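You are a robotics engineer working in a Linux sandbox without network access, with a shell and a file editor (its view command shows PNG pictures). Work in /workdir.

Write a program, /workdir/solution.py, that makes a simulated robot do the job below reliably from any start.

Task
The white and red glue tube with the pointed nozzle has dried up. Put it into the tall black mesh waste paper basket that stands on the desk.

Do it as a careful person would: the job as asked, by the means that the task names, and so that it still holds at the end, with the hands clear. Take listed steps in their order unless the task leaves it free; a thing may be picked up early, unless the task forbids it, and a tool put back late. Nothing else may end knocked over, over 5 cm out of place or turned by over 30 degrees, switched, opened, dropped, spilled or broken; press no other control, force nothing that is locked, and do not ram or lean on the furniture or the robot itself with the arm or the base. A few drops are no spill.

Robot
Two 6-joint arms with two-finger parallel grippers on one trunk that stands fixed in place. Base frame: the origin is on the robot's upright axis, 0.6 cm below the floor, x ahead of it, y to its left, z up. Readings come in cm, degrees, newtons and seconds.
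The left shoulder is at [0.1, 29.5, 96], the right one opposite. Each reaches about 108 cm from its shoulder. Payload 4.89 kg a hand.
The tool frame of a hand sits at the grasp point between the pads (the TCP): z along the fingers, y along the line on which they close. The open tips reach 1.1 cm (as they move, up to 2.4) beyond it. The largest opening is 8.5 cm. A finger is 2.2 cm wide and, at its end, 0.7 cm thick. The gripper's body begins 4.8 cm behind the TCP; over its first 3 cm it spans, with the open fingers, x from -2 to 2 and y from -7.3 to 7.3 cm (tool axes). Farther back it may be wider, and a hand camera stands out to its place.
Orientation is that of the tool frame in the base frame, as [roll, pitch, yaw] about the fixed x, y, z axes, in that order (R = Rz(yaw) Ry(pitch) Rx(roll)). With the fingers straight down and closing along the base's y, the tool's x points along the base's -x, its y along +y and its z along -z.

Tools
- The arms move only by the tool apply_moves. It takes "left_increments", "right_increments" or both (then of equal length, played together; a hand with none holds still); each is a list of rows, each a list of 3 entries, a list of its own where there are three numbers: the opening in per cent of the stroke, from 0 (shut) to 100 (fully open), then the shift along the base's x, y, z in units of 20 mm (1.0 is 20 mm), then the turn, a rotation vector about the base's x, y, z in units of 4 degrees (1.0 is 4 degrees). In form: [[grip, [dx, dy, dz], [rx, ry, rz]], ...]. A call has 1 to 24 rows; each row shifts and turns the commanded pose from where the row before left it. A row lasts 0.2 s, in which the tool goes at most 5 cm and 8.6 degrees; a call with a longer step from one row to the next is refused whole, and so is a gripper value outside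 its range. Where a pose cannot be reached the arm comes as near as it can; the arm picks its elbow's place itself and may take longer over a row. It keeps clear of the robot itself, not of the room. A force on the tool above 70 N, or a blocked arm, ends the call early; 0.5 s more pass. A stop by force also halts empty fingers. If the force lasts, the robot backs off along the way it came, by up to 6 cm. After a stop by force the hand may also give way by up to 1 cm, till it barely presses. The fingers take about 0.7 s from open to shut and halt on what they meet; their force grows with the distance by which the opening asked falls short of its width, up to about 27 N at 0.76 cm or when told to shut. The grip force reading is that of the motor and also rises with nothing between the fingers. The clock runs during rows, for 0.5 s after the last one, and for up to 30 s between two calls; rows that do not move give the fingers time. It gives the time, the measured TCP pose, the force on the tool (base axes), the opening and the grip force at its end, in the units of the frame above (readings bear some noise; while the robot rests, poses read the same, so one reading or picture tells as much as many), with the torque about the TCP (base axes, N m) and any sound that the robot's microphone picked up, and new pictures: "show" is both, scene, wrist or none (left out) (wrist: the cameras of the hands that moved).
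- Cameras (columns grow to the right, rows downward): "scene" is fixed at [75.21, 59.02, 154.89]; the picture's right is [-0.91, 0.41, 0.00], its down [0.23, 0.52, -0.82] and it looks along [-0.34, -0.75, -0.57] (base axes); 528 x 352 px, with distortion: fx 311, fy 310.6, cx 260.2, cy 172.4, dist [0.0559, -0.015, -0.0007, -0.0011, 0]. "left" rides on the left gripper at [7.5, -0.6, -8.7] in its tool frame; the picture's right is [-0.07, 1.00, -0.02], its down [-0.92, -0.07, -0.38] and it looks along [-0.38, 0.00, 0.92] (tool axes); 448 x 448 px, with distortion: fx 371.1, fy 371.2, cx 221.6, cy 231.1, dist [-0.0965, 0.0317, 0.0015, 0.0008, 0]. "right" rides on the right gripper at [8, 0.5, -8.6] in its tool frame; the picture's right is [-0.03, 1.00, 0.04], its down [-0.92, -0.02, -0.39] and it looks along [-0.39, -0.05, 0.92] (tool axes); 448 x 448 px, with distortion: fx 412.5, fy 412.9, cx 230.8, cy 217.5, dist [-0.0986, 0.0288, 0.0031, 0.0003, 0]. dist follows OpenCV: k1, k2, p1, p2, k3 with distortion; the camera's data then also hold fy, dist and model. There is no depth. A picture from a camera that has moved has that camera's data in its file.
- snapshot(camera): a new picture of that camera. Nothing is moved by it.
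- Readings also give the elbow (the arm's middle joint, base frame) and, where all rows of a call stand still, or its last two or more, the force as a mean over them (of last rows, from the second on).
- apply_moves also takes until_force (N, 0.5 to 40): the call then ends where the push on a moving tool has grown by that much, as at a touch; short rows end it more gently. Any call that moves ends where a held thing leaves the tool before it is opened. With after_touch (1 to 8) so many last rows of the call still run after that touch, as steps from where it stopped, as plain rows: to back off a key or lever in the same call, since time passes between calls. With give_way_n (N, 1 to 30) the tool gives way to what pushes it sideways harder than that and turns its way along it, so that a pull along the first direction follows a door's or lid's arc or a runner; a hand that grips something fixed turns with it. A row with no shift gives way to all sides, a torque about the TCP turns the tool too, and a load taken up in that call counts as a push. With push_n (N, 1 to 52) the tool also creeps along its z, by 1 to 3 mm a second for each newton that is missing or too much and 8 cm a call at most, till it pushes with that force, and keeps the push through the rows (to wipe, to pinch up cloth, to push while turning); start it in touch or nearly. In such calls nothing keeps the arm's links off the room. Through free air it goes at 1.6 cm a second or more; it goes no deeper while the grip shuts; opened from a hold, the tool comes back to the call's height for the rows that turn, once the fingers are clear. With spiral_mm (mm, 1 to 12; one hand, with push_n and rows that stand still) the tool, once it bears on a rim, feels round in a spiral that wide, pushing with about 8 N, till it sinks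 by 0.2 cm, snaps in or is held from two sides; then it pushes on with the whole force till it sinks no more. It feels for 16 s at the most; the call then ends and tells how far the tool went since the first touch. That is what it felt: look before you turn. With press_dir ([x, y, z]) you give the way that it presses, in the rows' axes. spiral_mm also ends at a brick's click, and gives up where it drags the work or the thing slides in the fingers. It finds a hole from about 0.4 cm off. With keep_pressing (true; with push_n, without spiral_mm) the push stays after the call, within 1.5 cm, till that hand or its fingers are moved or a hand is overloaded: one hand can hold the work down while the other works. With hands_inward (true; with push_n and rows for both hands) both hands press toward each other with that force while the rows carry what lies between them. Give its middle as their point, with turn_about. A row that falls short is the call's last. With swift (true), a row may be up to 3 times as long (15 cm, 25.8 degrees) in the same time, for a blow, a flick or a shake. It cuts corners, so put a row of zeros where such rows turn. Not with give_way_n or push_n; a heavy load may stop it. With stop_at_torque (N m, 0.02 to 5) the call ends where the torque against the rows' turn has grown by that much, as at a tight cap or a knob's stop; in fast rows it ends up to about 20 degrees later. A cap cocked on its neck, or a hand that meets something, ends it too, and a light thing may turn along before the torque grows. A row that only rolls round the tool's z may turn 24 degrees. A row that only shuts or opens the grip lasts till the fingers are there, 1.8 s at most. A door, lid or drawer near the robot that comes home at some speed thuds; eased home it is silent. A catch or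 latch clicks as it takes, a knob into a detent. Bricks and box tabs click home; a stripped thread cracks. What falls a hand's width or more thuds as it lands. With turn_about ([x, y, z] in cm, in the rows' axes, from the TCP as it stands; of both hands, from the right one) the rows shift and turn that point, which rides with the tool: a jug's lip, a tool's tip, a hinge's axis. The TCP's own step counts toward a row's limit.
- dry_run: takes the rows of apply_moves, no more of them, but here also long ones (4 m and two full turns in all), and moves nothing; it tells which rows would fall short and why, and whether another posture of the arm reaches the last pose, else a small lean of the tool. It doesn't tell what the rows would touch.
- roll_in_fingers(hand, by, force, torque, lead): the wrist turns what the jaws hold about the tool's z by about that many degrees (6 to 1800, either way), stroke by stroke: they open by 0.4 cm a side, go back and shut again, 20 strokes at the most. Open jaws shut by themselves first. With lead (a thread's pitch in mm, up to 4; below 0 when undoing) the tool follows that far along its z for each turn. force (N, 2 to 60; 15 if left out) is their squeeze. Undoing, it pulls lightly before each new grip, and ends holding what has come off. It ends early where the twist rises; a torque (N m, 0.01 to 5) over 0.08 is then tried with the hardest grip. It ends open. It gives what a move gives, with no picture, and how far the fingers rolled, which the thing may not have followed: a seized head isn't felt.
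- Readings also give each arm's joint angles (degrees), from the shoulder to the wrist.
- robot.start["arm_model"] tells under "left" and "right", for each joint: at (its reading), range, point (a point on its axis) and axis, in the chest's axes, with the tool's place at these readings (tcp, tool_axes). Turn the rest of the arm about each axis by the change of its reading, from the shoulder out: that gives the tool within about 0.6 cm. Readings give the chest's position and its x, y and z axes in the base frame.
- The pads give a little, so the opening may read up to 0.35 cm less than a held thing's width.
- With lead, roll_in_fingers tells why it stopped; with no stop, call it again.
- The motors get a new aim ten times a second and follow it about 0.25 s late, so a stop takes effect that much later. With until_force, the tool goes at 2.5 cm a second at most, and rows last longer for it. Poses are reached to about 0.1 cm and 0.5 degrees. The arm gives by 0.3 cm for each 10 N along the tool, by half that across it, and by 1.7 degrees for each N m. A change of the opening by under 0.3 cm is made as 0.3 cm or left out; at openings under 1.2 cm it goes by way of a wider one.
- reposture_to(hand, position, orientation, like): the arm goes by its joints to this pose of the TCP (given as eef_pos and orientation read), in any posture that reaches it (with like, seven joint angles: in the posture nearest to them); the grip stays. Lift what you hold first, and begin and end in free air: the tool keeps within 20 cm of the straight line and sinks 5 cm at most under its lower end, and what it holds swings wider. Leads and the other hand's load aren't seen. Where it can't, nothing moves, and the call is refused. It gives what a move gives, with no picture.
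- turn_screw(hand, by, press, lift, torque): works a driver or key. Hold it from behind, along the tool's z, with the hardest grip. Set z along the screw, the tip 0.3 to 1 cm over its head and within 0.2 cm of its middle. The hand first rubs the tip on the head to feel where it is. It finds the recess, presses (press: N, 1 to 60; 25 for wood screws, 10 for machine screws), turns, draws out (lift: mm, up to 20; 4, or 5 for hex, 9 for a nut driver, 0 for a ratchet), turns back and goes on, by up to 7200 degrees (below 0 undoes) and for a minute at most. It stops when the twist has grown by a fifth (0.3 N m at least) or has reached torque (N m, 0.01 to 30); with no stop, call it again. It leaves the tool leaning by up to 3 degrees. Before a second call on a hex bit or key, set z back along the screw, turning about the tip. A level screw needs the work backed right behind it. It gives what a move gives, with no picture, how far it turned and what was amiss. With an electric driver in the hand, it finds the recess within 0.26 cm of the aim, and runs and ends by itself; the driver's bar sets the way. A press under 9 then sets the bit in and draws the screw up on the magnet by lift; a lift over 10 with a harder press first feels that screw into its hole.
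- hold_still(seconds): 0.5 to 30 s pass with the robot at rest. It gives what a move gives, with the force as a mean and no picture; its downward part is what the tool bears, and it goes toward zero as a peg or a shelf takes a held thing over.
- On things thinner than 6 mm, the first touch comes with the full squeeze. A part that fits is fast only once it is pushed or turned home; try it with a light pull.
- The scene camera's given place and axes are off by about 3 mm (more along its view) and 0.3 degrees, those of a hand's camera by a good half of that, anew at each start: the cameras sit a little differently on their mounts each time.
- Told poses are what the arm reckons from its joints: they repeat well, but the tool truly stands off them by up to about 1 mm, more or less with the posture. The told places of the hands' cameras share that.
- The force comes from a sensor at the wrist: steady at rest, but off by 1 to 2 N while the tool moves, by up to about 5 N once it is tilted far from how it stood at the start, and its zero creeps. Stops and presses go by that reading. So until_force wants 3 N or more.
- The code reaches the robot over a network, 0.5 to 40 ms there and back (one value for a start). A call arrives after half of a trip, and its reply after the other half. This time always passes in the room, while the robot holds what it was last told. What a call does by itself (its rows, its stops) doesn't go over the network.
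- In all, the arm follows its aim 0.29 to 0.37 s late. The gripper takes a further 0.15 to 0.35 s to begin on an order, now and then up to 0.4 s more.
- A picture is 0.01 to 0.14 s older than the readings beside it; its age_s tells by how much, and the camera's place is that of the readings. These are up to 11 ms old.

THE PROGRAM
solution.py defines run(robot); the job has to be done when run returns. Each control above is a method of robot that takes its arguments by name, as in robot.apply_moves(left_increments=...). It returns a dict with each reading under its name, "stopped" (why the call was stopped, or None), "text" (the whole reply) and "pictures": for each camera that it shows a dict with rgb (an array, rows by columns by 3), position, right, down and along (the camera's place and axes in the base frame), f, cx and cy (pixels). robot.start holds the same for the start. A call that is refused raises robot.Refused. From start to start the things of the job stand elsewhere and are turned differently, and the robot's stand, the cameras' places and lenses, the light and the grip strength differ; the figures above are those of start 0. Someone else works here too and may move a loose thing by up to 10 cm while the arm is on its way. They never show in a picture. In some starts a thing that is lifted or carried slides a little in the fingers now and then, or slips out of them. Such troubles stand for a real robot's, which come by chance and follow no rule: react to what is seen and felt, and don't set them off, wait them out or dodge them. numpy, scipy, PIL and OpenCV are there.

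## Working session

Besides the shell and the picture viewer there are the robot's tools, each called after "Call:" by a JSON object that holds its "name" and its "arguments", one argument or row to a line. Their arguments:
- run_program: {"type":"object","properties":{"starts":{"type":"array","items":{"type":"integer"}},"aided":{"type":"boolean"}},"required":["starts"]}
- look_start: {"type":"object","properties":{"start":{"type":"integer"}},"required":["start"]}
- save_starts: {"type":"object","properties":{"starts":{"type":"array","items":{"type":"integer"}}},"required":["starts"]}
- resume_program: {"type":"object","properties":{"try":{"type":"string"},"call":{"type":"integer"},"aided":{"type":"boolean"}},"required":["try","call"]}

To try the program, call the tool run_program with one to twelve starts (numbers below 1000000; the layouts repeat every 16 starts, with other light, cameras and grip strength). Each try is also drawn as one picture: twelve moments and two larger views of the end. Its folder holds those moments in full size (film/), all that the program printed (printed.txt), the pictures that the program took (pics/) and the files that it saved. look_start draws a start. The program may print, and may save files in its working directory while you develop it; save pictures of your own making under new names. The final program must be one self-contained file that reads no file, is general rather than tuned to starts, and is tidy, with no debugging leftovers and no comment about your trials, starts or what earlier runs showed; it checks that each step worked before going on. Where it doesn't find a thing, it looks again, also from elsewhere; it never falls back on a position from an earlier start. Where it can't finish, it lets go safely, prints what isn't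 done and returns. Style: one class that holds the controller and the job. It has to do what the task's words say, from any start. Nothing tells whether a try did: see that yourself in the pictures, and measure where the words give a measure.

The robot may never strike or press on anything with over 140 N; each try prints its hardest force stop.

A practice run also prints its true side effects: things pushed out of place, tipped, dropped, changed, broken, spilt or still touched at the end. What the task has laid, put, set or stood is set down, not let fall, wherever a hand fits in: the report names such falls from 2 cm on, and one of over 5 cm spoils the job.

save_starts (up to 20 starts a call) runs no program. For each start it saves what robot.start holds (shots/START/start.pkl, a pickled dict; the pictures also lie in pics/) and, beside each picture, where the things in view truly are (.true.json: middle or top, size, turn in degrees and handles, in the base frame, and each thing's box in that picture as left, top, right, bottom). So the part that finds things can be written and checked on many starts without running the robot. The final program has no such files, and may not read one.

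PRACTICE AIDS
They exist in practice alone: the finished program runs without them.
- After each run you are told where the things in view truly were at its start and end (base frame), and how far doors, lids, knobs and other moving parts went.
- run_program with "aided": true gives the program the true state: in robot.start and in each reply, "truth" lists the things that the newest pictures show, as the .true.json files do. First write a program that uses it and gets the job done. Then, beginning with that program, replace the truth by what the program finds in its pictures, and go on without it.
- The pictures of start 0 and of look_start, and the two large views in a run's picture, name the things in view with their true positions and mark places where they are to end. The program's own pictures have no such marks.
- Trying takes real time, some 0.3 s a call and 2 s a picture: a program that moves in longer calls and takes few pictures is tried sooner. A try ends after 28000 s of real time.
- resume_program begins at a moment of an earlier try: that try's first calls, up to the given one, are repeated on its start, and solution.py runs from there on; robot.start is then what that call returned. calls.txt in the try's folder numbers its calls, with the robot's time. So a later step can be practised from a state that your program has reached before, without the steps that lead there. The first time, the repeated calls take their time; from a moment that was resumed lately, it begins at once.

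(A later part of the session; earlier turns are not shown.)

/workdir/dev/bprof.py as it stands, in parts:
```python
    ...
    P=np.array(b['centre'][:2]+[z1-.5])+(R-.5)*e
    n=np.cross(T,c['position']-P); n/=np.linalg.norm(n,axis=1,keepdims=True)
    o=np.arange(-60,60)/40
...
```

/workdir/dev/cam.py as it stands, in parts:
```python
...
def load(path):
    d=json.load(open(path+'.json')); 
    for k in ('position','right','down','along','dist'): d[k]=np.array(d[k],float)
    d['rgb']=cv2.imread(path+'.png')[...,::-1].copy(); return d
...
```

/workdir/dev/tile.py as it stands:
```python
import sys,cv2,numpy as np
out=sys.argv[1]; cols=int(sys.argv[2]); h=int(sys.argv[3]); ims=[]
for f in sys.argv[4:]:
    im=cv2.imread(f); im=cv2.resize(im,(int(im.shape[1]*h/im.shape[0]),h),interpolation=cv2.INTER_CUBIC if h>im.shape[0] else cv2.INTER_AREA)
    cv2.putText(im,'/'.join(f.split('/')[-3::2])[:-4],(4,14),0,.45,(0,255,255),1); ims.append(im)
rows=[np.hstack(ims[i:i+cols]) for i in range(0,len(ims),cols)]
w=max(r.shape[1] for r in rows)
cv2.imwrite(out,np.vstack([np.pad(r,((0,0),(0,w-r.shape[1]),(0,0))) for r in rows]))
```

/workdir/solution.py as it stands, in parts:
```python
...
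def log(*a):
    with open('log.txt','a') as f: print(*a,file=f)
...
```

View /workdir/dev/a.png

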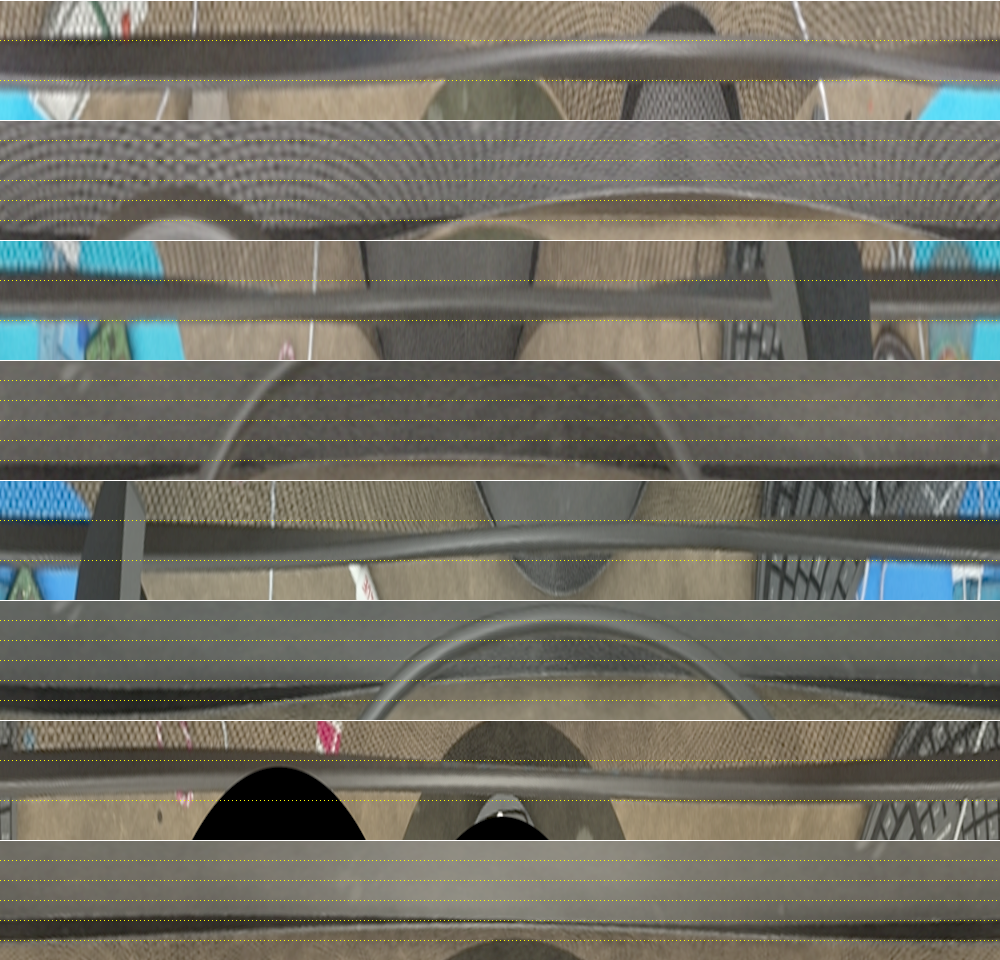

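```bash
cd /workdir; cat > dev/vis.py <<'E'
import itertools
from types import SimpleNamespace

import cv2
import numpy as np
from scipy import ndimage

UP = np.array([0.0, 0.0, 1.0])
USUAL_DESK = 76.0
TUBE_ALONG = np.array([-6.3, 2.8, 3.3, 4.5, 6.15])
TUBE_HALF = np.array([1.62, 1.08, 0.55, 0.5, 0.2])
TUBE_RISE = (0.72, 0.12)
TUBE_BAND = -5.3
RIM_SECTION = (0.35, 0.65)
FOOT_RATIO = 0.77


class V:
    @staticmethod
    def heading(angle):
        a = np.radians(angle)
        return np.stack([np.cos(a), np.sin(a), np.zeros_like(a)], -1)

    @staticmethod
    def climb(score, start, step, halvings):
        """Pattern search for the maximum of a score that rates rows of parameters."""
        best, step = np.array(start, float), np.array(step, float)
        pattern = np.array(list(itertools.product(*[(0, -1, 1) if s else (0,) for s in step])))
        for _ in range(halvings):
            for _ in range(8):
                pick = int(np.argmax(score(best + pattern * step)))
                if pick == 0:
                    break
                best = best + pattern[pick] * step
            step = step / 2
        return best

    @staticmethod
    def make_view(picture):
        """A picture's camera data with its brightness, paleness and redness as logarithms."""
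        r, g, b = cv2.split(np.log(cv2.GaussianBlur(np.float32(picture["rgb"]), (0, 0), 0.8) + 10))
        return SimpleNamespace(
            position=np.array(picture["position"], float),
            axes=np.array([picture["right"], picture["down"], picture["along"]], float),
            focal=np.array([picture["f"], picture.get("fy", picture["f"])]),
            centre=np.array([picture["cx"], picture["cy"]]),
            dist=np.array(picture.get("dist", np.zeros(5)), float),
            bright=np.maximum(r, g), pale=b - 0.4 * r, red=r - g)

    @staticmethod
    def sample(view, image, points):
        """The image's values where points of the room appear in it, NaN outside the picture."""
        q = np.float32((points - view.position) @ view.axes.T)
        depth = np.maximum(q[..., 2], 0.1)
        x, y = q[..., 0] / depth, q[..., 1] / depth
        k1, k2, p1, p2, k3 = np.float32(view.dist)
        r2 = np.minimum(x * x + y * y, 1.5)
        gain = 1 + r2 * (k1 + r2 * (k2 + r2 * k3))
        u = view.focal[0] * (x * gain + 2 * p1 * x * y + p2 * (r2 + 2 * x * x)) + view.centre[0]
        v = view.focal[1] * (y * gain + 2 * p2 * x * y + p1 * (r2 + 2 * y * y)) + view.centre[1]
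        return ndimage.map_coordinates(image, [v, np.where(r2 < 1.5, u, -9)], order=1, cval=np.nan)

    @staticmethod
    def contrast(difference, full):
        return np.nan_to_num(np.tanh(difference / full))

    @staticmethod
    def peaks(image, size, floor, count):
        rows, cols = np.nonzero((image == ndimage.maximum_filter(image, size)) & (image > floor))
        order = np.argsort(-image[rows, cols])[:count]
        return rows[order], cols[order]

    @staticmethod
    def desk_grid(height, step):
        x, y = np.meshgrid(np.arange(15, 95, step), np.arange(-60, 60, step), indexing="ij")
        return np.stack([x, y, np.full_like(x, height)], -1)

    # tube
    def tube_points(self, fits, level, along, across):
        x, y, angle, size = fits.T[..., None]
        c, s = np.cos(np.radians(angle)), np.sin(np.radians(angle))
        return np.stack([x + size * (along * c - across * s), y + size * (along * s + across * c),
                         level + size * (TUBE_RISE[0] + TUBE_RISE[1] * along)], -1)

    def tube_edges(self, view, fits, level, reach):
        """The contrast across the tube's outline, point by point, for rows of (x, y, angle, size)."""
        side = np.arange(-5.7, 5.9, 0.4)
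        half = np.interp(side, TUBE_ALONG, TUBE_HALF)
        end = np.linspace(-1.2, 1.2, 7)
        inset = np.minimum(reach, half)
        along = np.r_[side, side]
        inner = self.tube_points(fits, level, np.r_[along, end * 0 - 5.85 + reach, [6.15 - reach] * 3], np.r_[half - inset, inset - half, end, 0, 0, 0])
        outer = self.tube_points(fits, level, np.r_[along, end * 0 - 5.85 - reach, [6.15 + reach] * 3], np.r_[half + reach, -half - reach, end, 0, 0, 0])
        band = np.r_[along < -4.4, end < 9, [False] * 3]
        out = np.zeros(inner.shape[:-1])
        for part, image in ((band, view.red), (~band, view.pale)):
            out[:, part] = self.sample(view, image, inner[:, part]) - self.sample(view, image, outer[:, part])
        return out, band

    def fit_tube(self, view, guess, level, sized=False):
        pixel = np.linalg.norm(view.position - [guess[0], guess[1], level]) / view.focal[0]
        fit = guess
        for reach, step in ((0.6, 0.4), (max(0.15, 1.5 * pixel), 0.16)):
            fit = self.climb(lambda fits: self.contrast(self.tube_edges(view, fits, level, reach)[0], 0.6).mean(1),
                             fit, step * np.array([1, 1, 10, 0 if sized else 0.1]), 3)
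        edges, band = self.tube_edges(view, fit[None], level, max(0.3, 2 * pixel))
        edges = edges[0]
        seen = np.isfinite(edges)
        match = np.mean(edges[seen] > 0.08) if seen.any() else 0
        a, c = np.meshgrid(np.r_[-5.5, -5.1, np.arange(-3.4, 2.5, 0.5)], [-0.7, -0.35, 0, 0.35, 0.7], indexing='ij')
        red = self.sample(view, view.red, self.tube_points(fit[None], level, a.ravel(), c.ravel()))[0]
        redness = np.median(red[:10]) - np.median(red[10:])
        return SimpleNamespace(fit=fit, view=view, seen=seen.mean(), match=match, redness=redness, strength=self.contrast(edges, 0.3).mean(),
                               centre=np.array([fit[0], fit[1], level + fit[3] * TUBE_RISE[0]]))

    def spot_tubes(self, view, level):
        grid = self.desk_grid(level, 0.4)
        red = self.sample(view, view.red, grid)
        seen = np.float32(np.isfinite(red))
        red = np.nan_to_num(red)
        near, far = (cv2.GaussianBlur(red, (0, 0), s) / (cv2.GaussianBlur(seen, (0, 0), s) + 1e-6) for s in (1.3, 6))
        bands = grid[self.peaks((near - far) * seen, 7, 0.06, 40)]
        angles = np.arange(0, 360, 6.0)
        guesses = []
        for band in bands:
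            fits = np.column_stack([(band - TUBE_BAND * self.heading(angles))[:, :2], angles, np.ones_like(angles)])
            score = self.contrast(self.tube_edges(view, fits, level, 0.8)[0], 0.25).mean(1)
            guesses.append((score.max(), fits[score.argmax()]))
        guesses.sort(key=lambda guess: -guess[0])
        return [self.fit_tube(view, guess, level) for score, guess in guesses[:4] if score > 0.25]

    # basket
    def rim_edges(self, view, fits, reach, count=72):
        """The contrast on both sides of the rim, for rows of (x, y, top, radius)."""
        angles = np.arange(count) * 360.0 / count
        out, tangent = self.heading(angles), self.heading(angles + 90)
        ring = fits[:, None, :3] - RIM_SECTION[1] * UP + (fits[:, None, 3:] - RIM_SECTION[0]) * out
        sight = view.position - ring.mean(0)
        normal = np.cross(tangent, sight)
        normal /= np.linalg.norm(normal, axis=-1, keepdims=True)
        half = np.hypot(RIM_SECTION[0] * (normal * out).sum(-1), RIM_SECTION[1] * normal[:, 2])[:, None]
        reach = np.maximum(reach, 1.3 * np.linalg.norm(sight, axis=-1, keepdims=True) / view.focal[0])
        return np.stack([self.sample(view, view.bright, ring + side * normal * (half + reach))
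                         - self.sample(view, view.bright, ring + side * normal * np.maximum(half - reach, 0))
                         for side in (-1, 1)])

    def foot_score(self, views, centres):
        ring = self.heading(np.arange(0, 360, 20.0))
        total = 0
        for view in views:
            image = cv2.GaussianBlur(view.bright + 2*np.minimum(view.red, .3), (0, 0), 2)
            inner, outer = (self.sample(view, image, centres[..., None, :] + r * ring) for r in (7.5, 12.5))
            total = total + self.contrast(outer - inner, 0.4).mean(-1)
        return total / len(views)

    def fit_basket(self, views, guess, sized=False):
        free = 0 if sized else 1
        def line(fits):
            return sum(np.maximum(self.contrast(self.rim_edges(v, fits, 0.7, 48).min(0), 0.3), -0.2).mean(1) for v in views)
        def edges(fits):
            return sum(np.maximum(self.contrast(self.rim_edges(v, fits, 0.15), 0.6), 0).mean((0, 2)) for v in views)
        fit = self.climb(line, guess, 0.5 * np.array([1, 1, free, free / 2]), 2)
        fit = self.climb(edges, fit, 0.3 * np.array([1, 1, free, free / 2]), 3)
        e = [self.rim_edges(v, fit[None], 0.35).min(0)[0] for v in views]
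        return SimpleNamespace(fit=fit, match=[float(np.mean(x > 0.08)) for x in e], seen=[float(np.isfinite(x).mean()) for x in e])

    def find_basket(self, views, desk):
        grid = self.desk_grid(desk + 1.5, 1.5)
        fs = self.foot_score(views, grid)
        pk = self.peaks(fs, 9, 0.1, 3)
        res = []
        for foot, f in zip(grid[pk], fs[pk]):
            shifts = np.arange(-3, 3.1, 0.75)
            fits = np.array(list(itertools.product(foot[0] + shifts, foot[1] + shifts, desk + np.arange(24, 35.1, 1.0), np.arange(11.4, 14.5, 0.6))))
            score = sum(np.maximum(self.contrast(self.rim_edges(v, fits, 0.7, 24).min(0), 0.3), -0.2).mean(1) for v in views)
            b = self.fit_basket(views, fits[score.argmax()]); b.foot = foot; b.fs = f
            res.append(b)
        return res
E
cat > dev/tv.py <<'E'
import sys,pickle,json,time,glob,numpy as np
from vis import *
v=V(); np.set_printoptions(precision=2,suppress=True,linewidth=200)
mode=sys.argv[1]
tp=[];fp=[]
for s in sorted(int(p.split('/')[1]) for p in glob.glob('shots/*')):
    d=pickle.load(open(f'shots/{s}/start.pkl','rb'))
    T={t['name']:t for c in ('scene','left','right') for t in json.load(open(f'shots/{s}/pics/000_{c}.true.json'))['things']}
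    g,b=T['glue tube'],T['waste paper basket']
    views={c:v.make_view(d['pictures'][c]) for c in ('left','right','scene')}
    t=time.time()
    if mode=='t':
        for c,w in views.items():
            got=False
            for r in v.spot_tubes(w,b['foot_top_z'][0]):
                e=r.centre-g['centre']; da=(r.fit[2]-g['yaw']-90+180)%360-180
                row=(s,c,np.array([np.linalg.norm(e[:2]),da,r.fit[3]*12.5/g['size'][1],r.seen,r.match,r.redness,r.strength]),r.centre[:2])
                if np.linalg.norm(e)<2.5 and abs(da)<15:
                    if not got: tp.append(row)
                    got=True
                else: fp.append(row)
            if not got and c!='right': print('miss',s,c)
    else:
        rs=v.find_basket(list(views.values()),76)
        tr=np.array(b['centre'][:2]+[b['foot_top_z'][1],b['size'][0]/2])
        for i,r in enumerate(rs):
            (tp if np.linalg.norm(r.foot[:2]-tr[:2])<6 else fp).append((s,i,np.r_[r.fit-tr,r.match,r.fs,r.foot[:2]-tr[:2]]))
print('time',time.time()-t)
if mode=='t':
    for c in ('left','right','scene'):
        A=np.array([r[2] for r in tp if r[1]==c and r[2][3]>.95]); print(c,len(A)); print(np.nanpercentile(A,[0,5,50,95,100],axis=0))
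    for r in sorted(fp,key=lambda r:-r[2][4]*r[2][3])[:12]: print('fp',r)
    for r in sorted([r for r in tp if r[2][3]>.95],key=lambda r:r[2][4])[:6]: print('tp',r)
else:
    A=np.array([r[2] for r in tp]); print(len(A),[r[:2] for r in tp if r[1]]); print(np.percentile(A,[0,5,50,95,100],axis=0))
    for r in sorted(tp,key=lambda r:-abs(r[2][:4]).max())[:6]: print('tp',r)
    for r in sorted(fp,key=lambda r:-r[2][4:7].sum())[:6]: print('fp',r)
E
python3 dev/tv.py t > dev/t.txt 2>&1 & python3 dev/tv.py b; wait; cat dev/t.txt
```

```text
time 0.40199780464172363
76 [(2, 1), (30, 2), (56, 1), (57, 2), (62, 1)]
[[-2.93 -0.68 -4.98 -1.88  0.    0.11  0.01  0.33 -4.5  -1.  ]
 [-0.97 -0.28 -1.11 -0.56  0.    0.4   0.1   0.41 -0.92 -1.  ]
 [ 0.04  0.07 -0.41 -0.01  0.06  0.68  0.6   0.65  0.5   0.1 ]
 [ 0.92  0.44  1.58  0.33  0.17  0.82  0.83  0.83  2.07  2.97]
 [ 2.8   4.7   4.32  2.01  0.29  0.92  0.97  0.89  3.7   4.4 ]]
tp (75, 0, array([ 2.8 ,  0.48, -4.98,  2.01,  0.01,  0.68,  0.01,  0.71,  0.1 ,  1.  ]))
tp (30, 2, array([-1.98,  4.7 , -4.42,  0.35,  0.  ,  0.17,  0.61,  0.39, -1.6 ,  4.4 ]))
tp (14, 0, array([ 1.3 ,  4.43,  2.4 , -0.55,  0.08,  0.11,  0.71,  0.49, -0.4 ,  4.4 ]))
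tp (46, 0, array([-2.93,  2.07,  4.32, -1.88,  0.  ,  0.4 ,  0.11,  0.45, -4.5 ,  2.9 ]))
tp (74, 0, array([-2.25, -0.68,  3.35, -1.36,  0.  ,  0.36,  0.01,  0.42,  1.3 ,  1.2 ]))
tp (29, 0, array([-1.03,  0.4 ,  1.97, -0.86,  0.  ,  0.69,  0.04,  0.67,  0.3 , -0.7 ]))
fp (69, 2, array([35.  , 13.12, -5.7 , -1.95,  0.08,  0.03,  0.32,  0.41, 34.9 , 16.5 ]))
fp (15, 2, array([40.75, -9.03, -3.92,  0.05,  0.  ,  0.17,  0.24,  0.42, 40.4 , -9.7 ]))
fp (65, 1, array([35.55, 10.68, -1.65,  1.66,  0.07,  0.11,  0.22,  0.51, 38.7 , 14.  ]))
fp (30, 0, array([36.27, 23.42, -4.75, -0.66,  0.1 ,  0.04,  0.25,  0.48, 37.4 , 25.4 ]))
fp (37, 1, array([29.58, -6.35, -5.23,  0.09,  0.  ,  0.15,  0.24,  0.39, 27.4 , -7.5 ]))
fp (61, 2, array([ 30.5 , -33.1 ,  -0.48,  -2.54,   0.  ,   0.15,   0.24,   0.44,  31.8 , -32.2 ]))
miss 37 left
time 0.2215280532836914
left 74
[[ 0.05 -0.8   0.99  1.    0.94  0.11  0.81]
 [ 0.09 -0.6   1.    1.    0.97  0.27  0.86]
 [ 0.32  0.    1.    1.    0.99  0.87  0.92]
 [ 0.58  0.8   1.02  1.    0.99  1.36  0.95]
 [ 0.76  1.    1.04  1.    0.99  1.49  0.96]]
right 26
[[ 0.04 -0.8   1.    1.    0.83  0.05  0.72]
 [ 0.13 -0.7   1.    1.    0.86  0.17  0.73]
 [ 0.36  0.    1.01  1.    0.99  0.93  0.91]
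 [ 0.71  0.75  1.03  1.    0.99  1.25  0.94]
 [ 0.89  0.8   1.03  1.    0.99  1.32  0.94]]
scene 75
[[ 0.07 -1.    0.98  1.    0.94  0.18  0.8 ]
 [ 0.11 -1.    0.99  1.    0.97  0.37  0.87]
 [ 0.55  0.    1.01  1.    0.99  0.72  0.93]
 [ 1.15  0.86  1.03  1.    1.    1.    0.95]
 [ 1.82  2.    1.16  1.    1.    1.24  0.96]]
fp (31, 'right', array([  33.53, -175.2 ,    1.49,    1.  ,    0.93,   -0.02,    0.89]), array([81.51, 10.81]))
fp (67, 'right', array([ 30.63, -50.6 ,   0.92,   1.  ,   0.93,  -0.05,   0.79]), array([88.71, 17.33]))
fp (38, 'scene', array([  49.68, -164.6 ,    1.21,    1.  ,    0.91,    0.34,    0.8 ]), array([88.9 , -8.06]))
fp (56, 'right', array([  44.8 , -150.4 ,    0.98,    1.  ,    0.91,    1.1 ,    0.73]), array([ 88.44, -11.5 ]))
fp (55, 'left', array([  56.37, -153.4 ,    1.28,    1.  ,    0.9 ,    0.01,    0.7 ]), array([ 86.96, -10.66]))
fp (4, 'scene', array([ 39.48, 126.2 ,   1.78,   1.  ,   0.89,   1.78,   0.79]), array([91.25, 22.69]))
fp (52, 'scene', array([ 49.43, -22.8 ,   1.51,   1.  ,   0.89,   0.65,   0.84]), array([92.42, -4.06]))
fp (70, 'scene', array([66.49, 46.8 ,  0.98,  1.  ,  0.89,  0.28,  0.57]), array([ 96.  , -24.45]))
fp (30, 'right', array([ 42.81, -10.2 ,   0.74,   1.  ,   0.87,  -0.18,   0.73]), array([80.59, 10.53]))
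fp (39, 'right', array([  57.89, -150.8 ,    1.01,    1.  ,    0.87,    0.56,    0.74]), array([ 88.7 , -10.62]))
fp (70, 'scene', array([  40.1 , -159.8 ,    1.66,    1.  ,    0.87,    0.79,    0.81]), array([88.72,  7.04]))
fp (7, 'right', array([69.16, 20.8 ,  0.91,  1.  ,  0.86,  0.6 ,  0.68]), array([ 96.7 , -18.76]))
tp (47, 'right', array([0.75, 0.  , 1.03, 1.  , 0.83, 0.77, 0.72]), array([50.42,  0.38]))
tp (15, 'right', array([0.54, 0.4 , 1.02, 1.  , 0.86, 0.86, 0.77]), array([50.04,  0.62]))
tp (75, 'right', array([ 0.21, -0.8 ,  1.02,  1.  ,  0.86,  0.84,  0.72]), array([50.7 ,  6.74]))
tp (27, 'right', array([ 0.26, -0.2 ,  1.02,  1.  ,  0.89,  0.62,  0.76]), array([50.58,  6.88]))
tp (59, 'right', array([0.2 , 0.2 , 1.01, 1.  , 0.9 , 0.05, 0.83]), array([50.68,  6.62]))
tp (43, 'right', array([0.59, 0.  , 1.02, 1.  , 0.93, 0.1 , 0.83]), array([50.96,  6.86]))
```

```bash
cd /workdir; python3 dev/tile.py dev/a.png 3 400 shots/37/pics/000_left.png shots/59/pics/000_right.png shots/75/pics/000_scene.png shots/43/pics/000_left.png shots/74/pics/000_right.png shots/74/pics/000_scene.png shots/46/pics/000_right.png shots/29/pics/000_right.png shots/29/pics/000_scene.png
```

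```text
(no output)
```

View /workdir/dev/a.png

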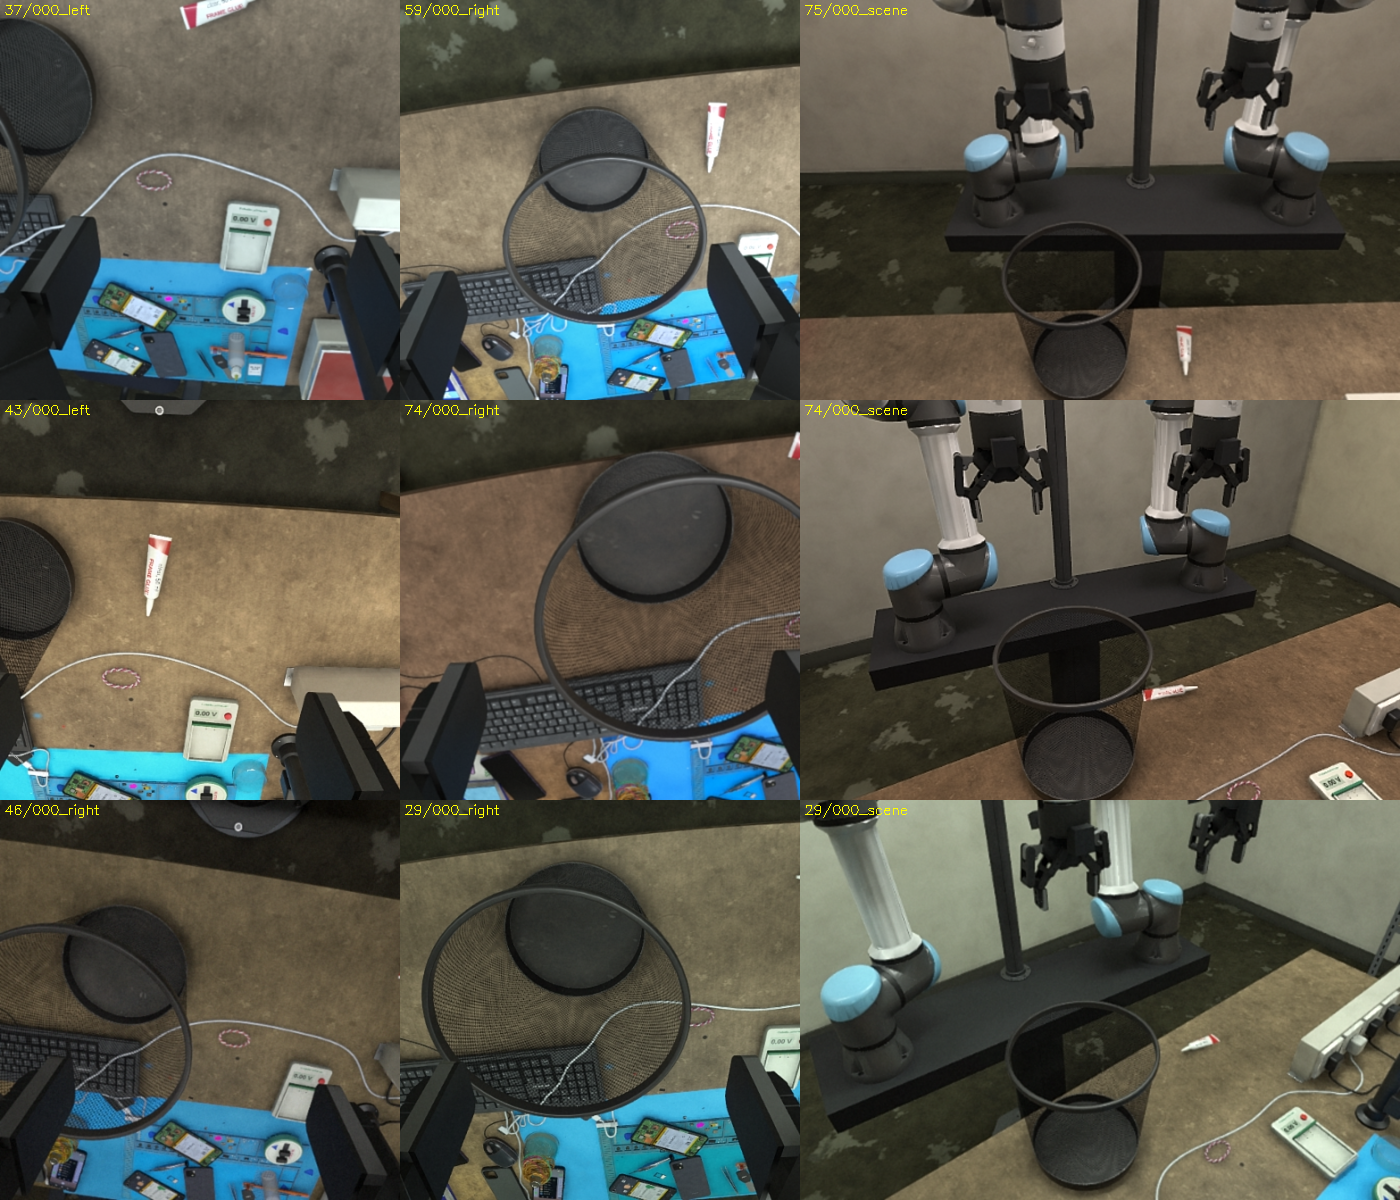

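```bash
cd /workdir; python3 - <<'E'
s=open('dev/vis.py').read()
s=s[:s.index("    def tube_edges")].replace("bright=np.maximum(r, g), pale=b - 0.4 * r, red=r - g)","bright=(r + g + b) / 3, pale=b - 0.4 * r, red=r - g, warm=r - b)").replace("FOOT_RATIO = 0.77","FOOT_RATIO = 0.78\nFOOT_HEIGHT = 2.5\nFLARE=0.1")
s+='''
    def tube_edges(self, view, fits, level, reach):
        """The contrast across the tube's outline, point by point, for rows of (x, y, angle, size)."""
        side = np.arange(-5.7, 5.9, 0.4)
        half = np.interp(side, TUBE_ALONG, TUBE_HALF)
        end, tip = np.linspace(-1.2, 1.2, 7), np.zeros(3)
        inner, outer = (
            self.tube_points(fits, level, np.r_[side, side, np.full(7, -5.85 - step), tip + TUBE_ALONG[-1] + step],
                             np.r_[np.maximum(half + step, 0), -np.maximum(half + step, 0), end, tip])
            for step in (-reach, reach))
        edges = self.sample(view, view.pale, inner) - self.sample(view, view.pale, outer)
        band = np.r_[side < -4.0, side < -4.0, [True] * 7, [False] * 3]
        red = self.sample(view, view.red, inner[:, band]) - self.sample(view, view.red, outer[:, band])
        edges[:, band] = np.maximum(edges[:, band], red)
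        return edges

    def fit_tube(self, view, guess, level, sized=False):
        pixel = np.linalg.norm(view.position - [guess[0], guess[1], level]) / view.focal[0]
        fit = guess
        for reach, step in ((0.6, 0.4), (max(0.15, 1.5 * pixel), 0.16)):
            fit = self.climb(lambda fits: self.contrast(self.tube_edges(view, fits, level, reach), 0.6).mean(1),
                             fit, step * np.array([1, 1, 10, 0 if sized else 0.1]), 3)
        edges = self.tube_edges(view, fit[None], level, max(0.3, 2 * pixel))[0]
        seen = np.isfinite(edges)
        match = np.mean(edges[seen] > 0.08) if seen.any() else 0
        a, c = np.meshgrid(np.arange(-5.6, 2.5, 0.3), np.linspace(-.8,.8,7), indexing='ij')
        c = c*np.interp(a, TUBE_ALONG, TUBE_HALF)
        P = self.tube_points(fit[None], level, a.ravel(), c.ravel())[0]
        red, warm, bright, pale = (self.sample(view, im, P) for im in (view.red, view.warm, view.bright, view.pale))
        body = a.ravel() > -3.6
        redness = np.percentile(red[~body], 85) - np.percentile(red[body], 30)
        sa = np.arange(-6, 6.1, .4); h = np.interp(sa, TUBE_ALONG, TUBE_HALF) + 1
        O = self.tube_points(fit[None], level, np.r_[sa, sa], np.r_[h, -h])[0]
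        op, ob = self.sample(view, view.pale, O), self.sample(view, view.bright, O)
        extra = [np.percentile(red[body], 30), np.median(warm[body]), np.median(bright[body]) - np.nanpercentile(ob, 75), np.percentile(pale[body], 25) - np.nanpercentile(op, 80)]
        return SimpleNamespace(fit=fit, view=view, seen=seen.mean(), match=match, redness=redness, strength=self.contrast(edges, 0.3).mean(), extra=extra,
                               centre=np.array([fit[0], fit[1], level + fit[3] * TUBE_RISE[0]]))

    def spot_tubes(self, view, level):
        grid = self.desk_grid(level, 0.4)
        angles = np.arange(0, 360, 7.5)
        guesses = []
        for image, blur, offsets in ((view.red, 1.3, (TUBE_BAND,)), (view.pale+view.bright, 2.5, (-3.0, -1.0, 1.0))):
            top = self.sample(view, image, grid + 0.5 * UP)
            seen = np.float32(np.isfinite(top))
            near, far = (cv2.GaussianBlur(np.nan_to_num(top), (0, 0), s) / (cv2.GaussianBlur(seen, (0, 0), s) + 1e-6) for s in (blur, 6))
            for spot in grid[self.peaks((near - far) * seen, 9, 0.05, 50)]:
                fits = np.vstack([np.column_stack([(spot - o * self.heading(angles))[:, :2], angles, np.ones_like(angles)]) for o in offsets])
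                score = self.contrast(self.tube_edges(view, fits, level, 0.7), 0.15).mean(1)
                guesses.append((score.max(), fits[score.argmax()]))
        guesses.sort(key=lambda guess: -guess[0])
        return [self.fit_tube(view, guess, level) for score, guess in guesses[:8] if score > 0.4]

    # basket
    def rim_edges(self, view, fits, reach, count=72):
        """The contrast on both sides of the rim, for rows of (x, y, top, radius)."""
        angles = np.arange(count) * 360.0 / count
        out, tangent = self.heading(angles), self.heading(angles + 90)
        ring = fits[:, None, :3] - RIM_SECTION[1] * UP + (fits[:, None, 3:] - RIM_SECTION[0]) * out
        sight = view.position - ring.mean(0)
        normal = np.cross(tangent, sight)
        normal /= np.linalg.norm(normal, axis=-1, keepdims=True)
        half = np.hypot(RIM_SECTION[0] * (normal * out).sum(-1), RIM_SECTION[1] * normal[:, 2])[:, None]
        reach = np.maximum(reach, 1.3 * np.linalg.norm(sight, axis=-1, keepdims=True) / view.focal[0])
        return np.stack([self.sample(view, view.bright, ring + side * normal * (half + reach))
                         - self.sample(view, view.bright, ring + side * normal * np.maximum(half - reach, 0))
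                         for side in (-1, 1)])

    def rim_line(self, view, fits, reach, count=72):
        sides = self.rim_edges(view, fits, reach, count)
        return np.maximum(sides.min(0), -sides.max(0))

    def foot_edges(self, view, fits, desk, reach, count=36):
        out = self.heading(np.arange(count) * 360.0 / count)
        ring = (fits[:, None, :3] + FOOT_RATIO * fits[:, None, 3:] * out) * [1, 1, 0] + desk * UP
        slope = out - FLARE * UP
        hidden = ((view.position - ring) * slope).sum(-1, keepdims=True) < 0
        ring = ring + hidden * FOOT_HEIGHT * (UP + FLARE * out)
        image = view.bright + view.warm
        return self.sample(view, image, ring + reach * out) - self.sample(view, image, ring - reach * out)

    def fit_basket(self, views, guess, desk, sized=False):
        free = 0 if sized else 1
        def line(fits):
            return sum(self.contrast(self.rim_line(v, fits, 0.6, 48), 0.3).mean(1) for v in views)
        def edges(fits):
            return sum(self.contrast(abs(self.rim_edges(v, fits, 0.15)), 0.6).mean((0, 2)) for v in views)
        fit = self.climb(line, guess, 0.4 * np.array([1, 1, free, free / 2]), 2)
        fit = self.climb(edges, fit, 0.2 * np.array([1, 1, free, free / 2]), 3)
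        e = [self.rim_line(v, fit[None], 0.35)[0] for v in views]
        f = [self.foot_edges(v, fit[None], desk, 1.0)[0] for v in views]
        return SimpleNamespace(fit=fit, match=[float(np.mean(x > 0.1)) for x in e]+[float(np.mean(x > 0.3)) for x in f])

    def find_basket(self, views, desk):
        def foot(fits, reach, count):
            return sum(self.contrast(self.foot_edges(v, fits, desk, reach, count), 0.6).mean(1) for v in views) / len(views)
        grid = self.desk_grid(desk, 1.5)
        fs = foot(np.column_stack([grid.reshape(-1, 3), np.full(grid[..., 0].size, 13.0)]), 1.8, 18).reshape(grid.shape[:2])
        pk = self.peaks(fs, 9, 0.1, 3)
        res = []
        for spot, f in zip(grid[pk], fs[pk]):
            x, y, _, radius = ff = self.climb(lambda fits: foot(fits, 0.8, 36), [*spot, 13.0], [0.8, 0.8, 0, 0.6], 3)
            shifts = np.arange(-1.5, 1.6, 0.5)
            fits = np.array(list(itertools.product(x + shifts, y + shifts, desk + np.arange(23, 36.1, 0.6), radius + np.arange(-.8, .81, 0.4))))
            score = sum(self.contrast(self.rim_line(v, fits, 0.6, 30), 0.3).mean(1) for v in views)
            b = self.fit_basket(views, fits[score.argmax()], desk); b.foot = ff; b.fs = foot(ff[None], .8, 36)[0]
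            res.append(b)
        return res
'''
open('dev/vis.py','w').write(s)
s=open('dev/tv.py').read()
s=s.replace("r.redness,r.strength])","r.redness,r.strength]+r.extra)").replace("r.foot[:2]-tr[:2]]","(r.foot-tr)[[0,1,3]]]").replace("[4:7]","[4:10]")
s=s.replace("for r in sorted(fp,key=lambda r:-r[2][4]*r[2][3])[:12]","for r in sorted([r for r in fp if .8<r[2][2]<1.25 and r[2][4]>.75 and r[2][3]>.95 and r[2][5]>.1],key=lambda r:-r[2][-1])[:12]")
open('dev/tv.py','w').write(s)
E
python3 -W ignore dev/tv.py t > dev/t.txt 2>&1 & python3 dev/tv.py b; wait; cat dev/t.txt
```

```text
time 0.4365870952606201
76 [(30, 2)]
[[-0.95 -0.55 -1.1  -0.57  0.    0.35  0.28  0.    0.    0.19  0.25 -2.4  -0.6  -0.9 ]
 [-0.7  -0.36 -0.75 -0.38  0.    0.41  0.48  0.19  0.24  0.41  0.56 -0.33 -0.6   0.39]
 [-0.05  0.05 -0.1  -0.08  0.04  0.65  0.71  0.5   0.64  0.67  0.69  0.1  -0.1   0.8 ]
 [ 0.46  0.33  0.56  0.15  0.18  0.81  0.9   0.84  0.94  0.95  0.82  0.5   0.5   1.05]
 [ 0.9   0.5   0.65  0.4   0.21  0.9   0.93  0.97  0.97  1.    0.84  0.8   1.6   1.15]]
tp (70, 0, array([ 0.9 , -0.1 , -1.1 , -0.  ,  0.1 ,  0.43,  0.78,  0.33,  0.69,  0.89,  0.74,  0.2 ,  0.3 ,  0.35]))
tp (16, 0, array([-0.95, -0.1 ,  0.3 ,  0.  ,  0.  ,  0.35,  0.57,  0.36,  0.19,  0.81,  0.6 , -0.1 , -0.2 ,  0.95]))
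tp (12, 0, array([ 0.2 ,  0.15, -0.9 , -0.23,  0.01,  0.65,  0.72,  0.44,  0.75,  0.47,  0.66, -0.2 ,  0.3 ,  0.7 ]))
tp (57, 0, array([-0.85, -0.15,  0.6 , -0.57,  0.  ,  0.49,  0.68,  0.17,  0.  ,  0.42,  0.56, -0.9 , -0.2 ,  1.1 ]))
tp (4, 0, array([ 0.25,  0.1 , -0.85,  0.13,  0.  ,  0.58,  0.71,  0.44,  0.92,  0.83,  0.68, -0.1 ,  0.3 ,  0.6 ]))
tp (54, 0, array([-0.75, -0.35,  0.65, -0.08,  0.12,  0.51,  0.71,  0.56,  0.69,  0.67,  0.79, -0.2 ,  0.1 ,  0.5 ]))
fp (56, 2, array([38.65, -1.85, -8.85, -1.2 ,  0.04,  0.04,  0.42,  0.31,  0.5 ,  0.64,  0.44, 40.5 , -1.9 , -1.4 ]))
fp (21, 2, array([27.5 , -7.6 , -5.65, -1.57,  0.08,  0.25,  0.19,  0.17,  0.5 ,  0.33,  0.28, 27.  , -6.1 , -1.2 ]))
fp (32, 1, array([ 34.8 , -12.4 ,  -7.6 ,  -0.52,   0.01,   0.1 ,   0.17,   0.36,   0.33,   0.56,   0.28,  33.5 , -12.8 ,  -0.25]))
fp (14, 2, array([39.9 , 29.45, -3.65, -2.45,  0.12,  0.  ,  0.25,  0.42,  0.28,  0.36,  0.25, 40.1 , 29.1 , -1.95]))
fp (34, 1, array([32.15, -0.1 , -4.15, -1.3 ,  0.01,  0.18,  0.26,  0.33,  0.22,  0.42,  0.25, 31.8 , -2.2 , -1.75]))
fp (6, 2, array([42.75, 26.2 , -3.35,  0.38,  0.06,  0.  ,  0.24,  0.5 ,  0.25,  0.39,  0.29, 43.8 , 27.  ,  1.1 ]))
miss 37 left
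time 0.6968274116516113
left 74
[[ 0.06 -0.7   0.99  1.    0.99  0.45  0.83 -0.11 -0.13  0.45  0.33]
 [ 0.09 -0.44  1.    1.    0.99  0.65  0.9  -0.07 -0.07  0.52  0.44]
 [ 0.32  0.1   1.01  1.    1.    1.    0.95  0.    0.04  0.62  0.53]
 [ 0.62  0.9   1.05  1.    1.    1.33  0.97  0.09  0.15  0.8   0.66]
 [ 0.77  1.3   1.06  1.    1.    1.49  0.98  0.12  0.19  0.82  0.7 ]]
right 27
[[ 0.03 -0.6   0.82  1.    0.84  0.29  0.71 -0.1  -0.11  0.44  0.41]
 [ 0.14 -0.5   0.95  1.    0.87  0.67  0.77 -0.07 -0.04  0.48  0.41]
 [ 0.34  0.1   1.01  1.    1.    1.    0.94 -0.    0.02  0.63  0.52]
 [ 1.04  0.97  1.06  1.    1.    1.24  0.96  0.1   0.12  0.77  0.64]
 [ 1.1   1.3   1.06  1.    1.    1.33  0.96  0.12  0.2   0.78  0.67]]
scene 75
[[ 0.06 -1.1   0.91  1.    0.96  0.13  0.82 -0.12 -0.13  0.42  0.32]
 [ 0.11 -0.9   0.97  1.    1.    0.3   0.89 -0.08 -0.08  0.49  0.37]
 [ 0.62  0.1   1.    1.    1.    0.81  0.94 -0.    0.04  0.63  0.52]
 [ 1.28  1.09  1.06  1.    1.    0.98  0.96  0.07  0.14  0.8   0.64]
 [ 1.43  2.    1.15  1.    1.    1.29  0.97  0.08  0.22  0.86  0.68]]
fp (15, 'right', array([ 40.48, 105.5 ,   1.24,   1.  ,   0.99,   0.61,   0.95,  -1.01,  -1.43,   0.29,   1.28]), array([ 87.29, -14.83]))
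fp (22, 'right', array([46.08,  1.5 ,  1.24,  1.  ,  0.94,  1.53,  0.88, -1.91, -1.93,  0.02,  1.11]), array([88.21, -3.67]))
fp (11, 'right', array([ 42.05, -89.6 ,   1.15,   1.  ,   0.99,   1.25,   0.92,  -1.74,  -1.66,   0.06,   1.09]), array([90.27, -6.68]))
fp (11, 'right', array([ 41.1 , 110.8 ,   1.13,   1.  ,   0.97,   0.88,   0.93,  -1.68,  -1.63,   0.07,   1.05]), array([90.04, -4.15]))
fp (32, 'scene', array([ 58.99, 147.2 ,   1.18,   1.  ,   0.97,   1.13,   0.94,  -1.39,  -1.73,   0.46,   1.01]), array([ 91.36, -30.36]))
fp (59, 'right', array([ 42.47, 116.7 ,   1.08,   1.  ,   0.97,   0.63,   0.91,  -1.15,  -1.41,   0.14,   1.  ]), array([89.96, -9.02]))
fp (64, 'right', array([ 44.57, 158.8 ,   1.24,   1.  ,   1.  ,   1.04,   0.97,  -1.32,  -1.35,   0.14,   0.98]), array([ 90.24, -10.08]))
fp (59, 'right', array([ 42.95, 115.4 ,   1.21,   1.  ,   1.  ,   0.62,   0.96,  -1.15,  -1.36,   0.16,   0.97]), array([ 90.02, -10.12]))
fp (64, 'right', array([ 46.16, -36.4 ,   1.2 ,   1.  ,   1.  ,   1.12,   0.89,  -1.31,  -1.38,   0.11,   0.97]), array([ 90.74, -12.2 ]))
fp (18, 'scene', array([42.86,  6.4 ,  1.13,  1.  ,  1.  ,  0.78,  0.99, -1.41, -1.65,  0.27,  0.96]), array([85.94,  3.21]))
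fp (27, 'right', array([ 41.88, 111.2 ,   1.08,   1.  ,   0.99,   0.82,   0.94,  -1.14,  -1.36,   0.16,   0.91]), array([89.58, -8.09]))
fp (75, 'right', array([ 41.95, 111.2 ,   0.86,   1.  ,   1.  ,   0.59,   0.98,  -1.15,  -1.16,   0.09,   0.88]), array([89.62, -8.44]))
tp (47, 'right', array([ 0.72, -0.1 ,  1.04,  1.  ,  0.84,  0.94,  0.75, -0.01, -0.  ,  0.56,  0.45]), array([50.39,  0.39]))
tp (75, 'right', array([ 1.1 , -0.1 ,  0.82,  1.  ,  0.86,  1.25,  0.71,  0.12,  0.2 ,  0.64,  0.41]), array([49.63,  7.37]))
tp (15, 'right', array([ 0.52,  0.2 ,  1.02,  1.  ,  0.89,  0.97,  0.81, -0.04,  0.02,  0.78,  0.59]), array([50.  ,  0.62]))
tp (27, 'right', array([ 0.24, -0.5 ,  1.02,  1.  ,  0.91,  0.91,  0.81, -0.04,  0.02,  0.67,  0.51]), array([50.57,  6.87]))
tp (21, 'scene', array([ 1.39,  1.6 ,  1.14,  1.  ,  0.96,  0.66,  0.89,  0.01, -0.01,  0.49,  0.43]), array([38.75, 14.5 ]))
tp (37, 'scene', array([ 1.26,  2.  ,  1.15,  1.  ,  0.96,  0.68,  0.89, -0.05, -0.04,  0.56,  0.4 ]), array([38.99, 14.4 ]))
```

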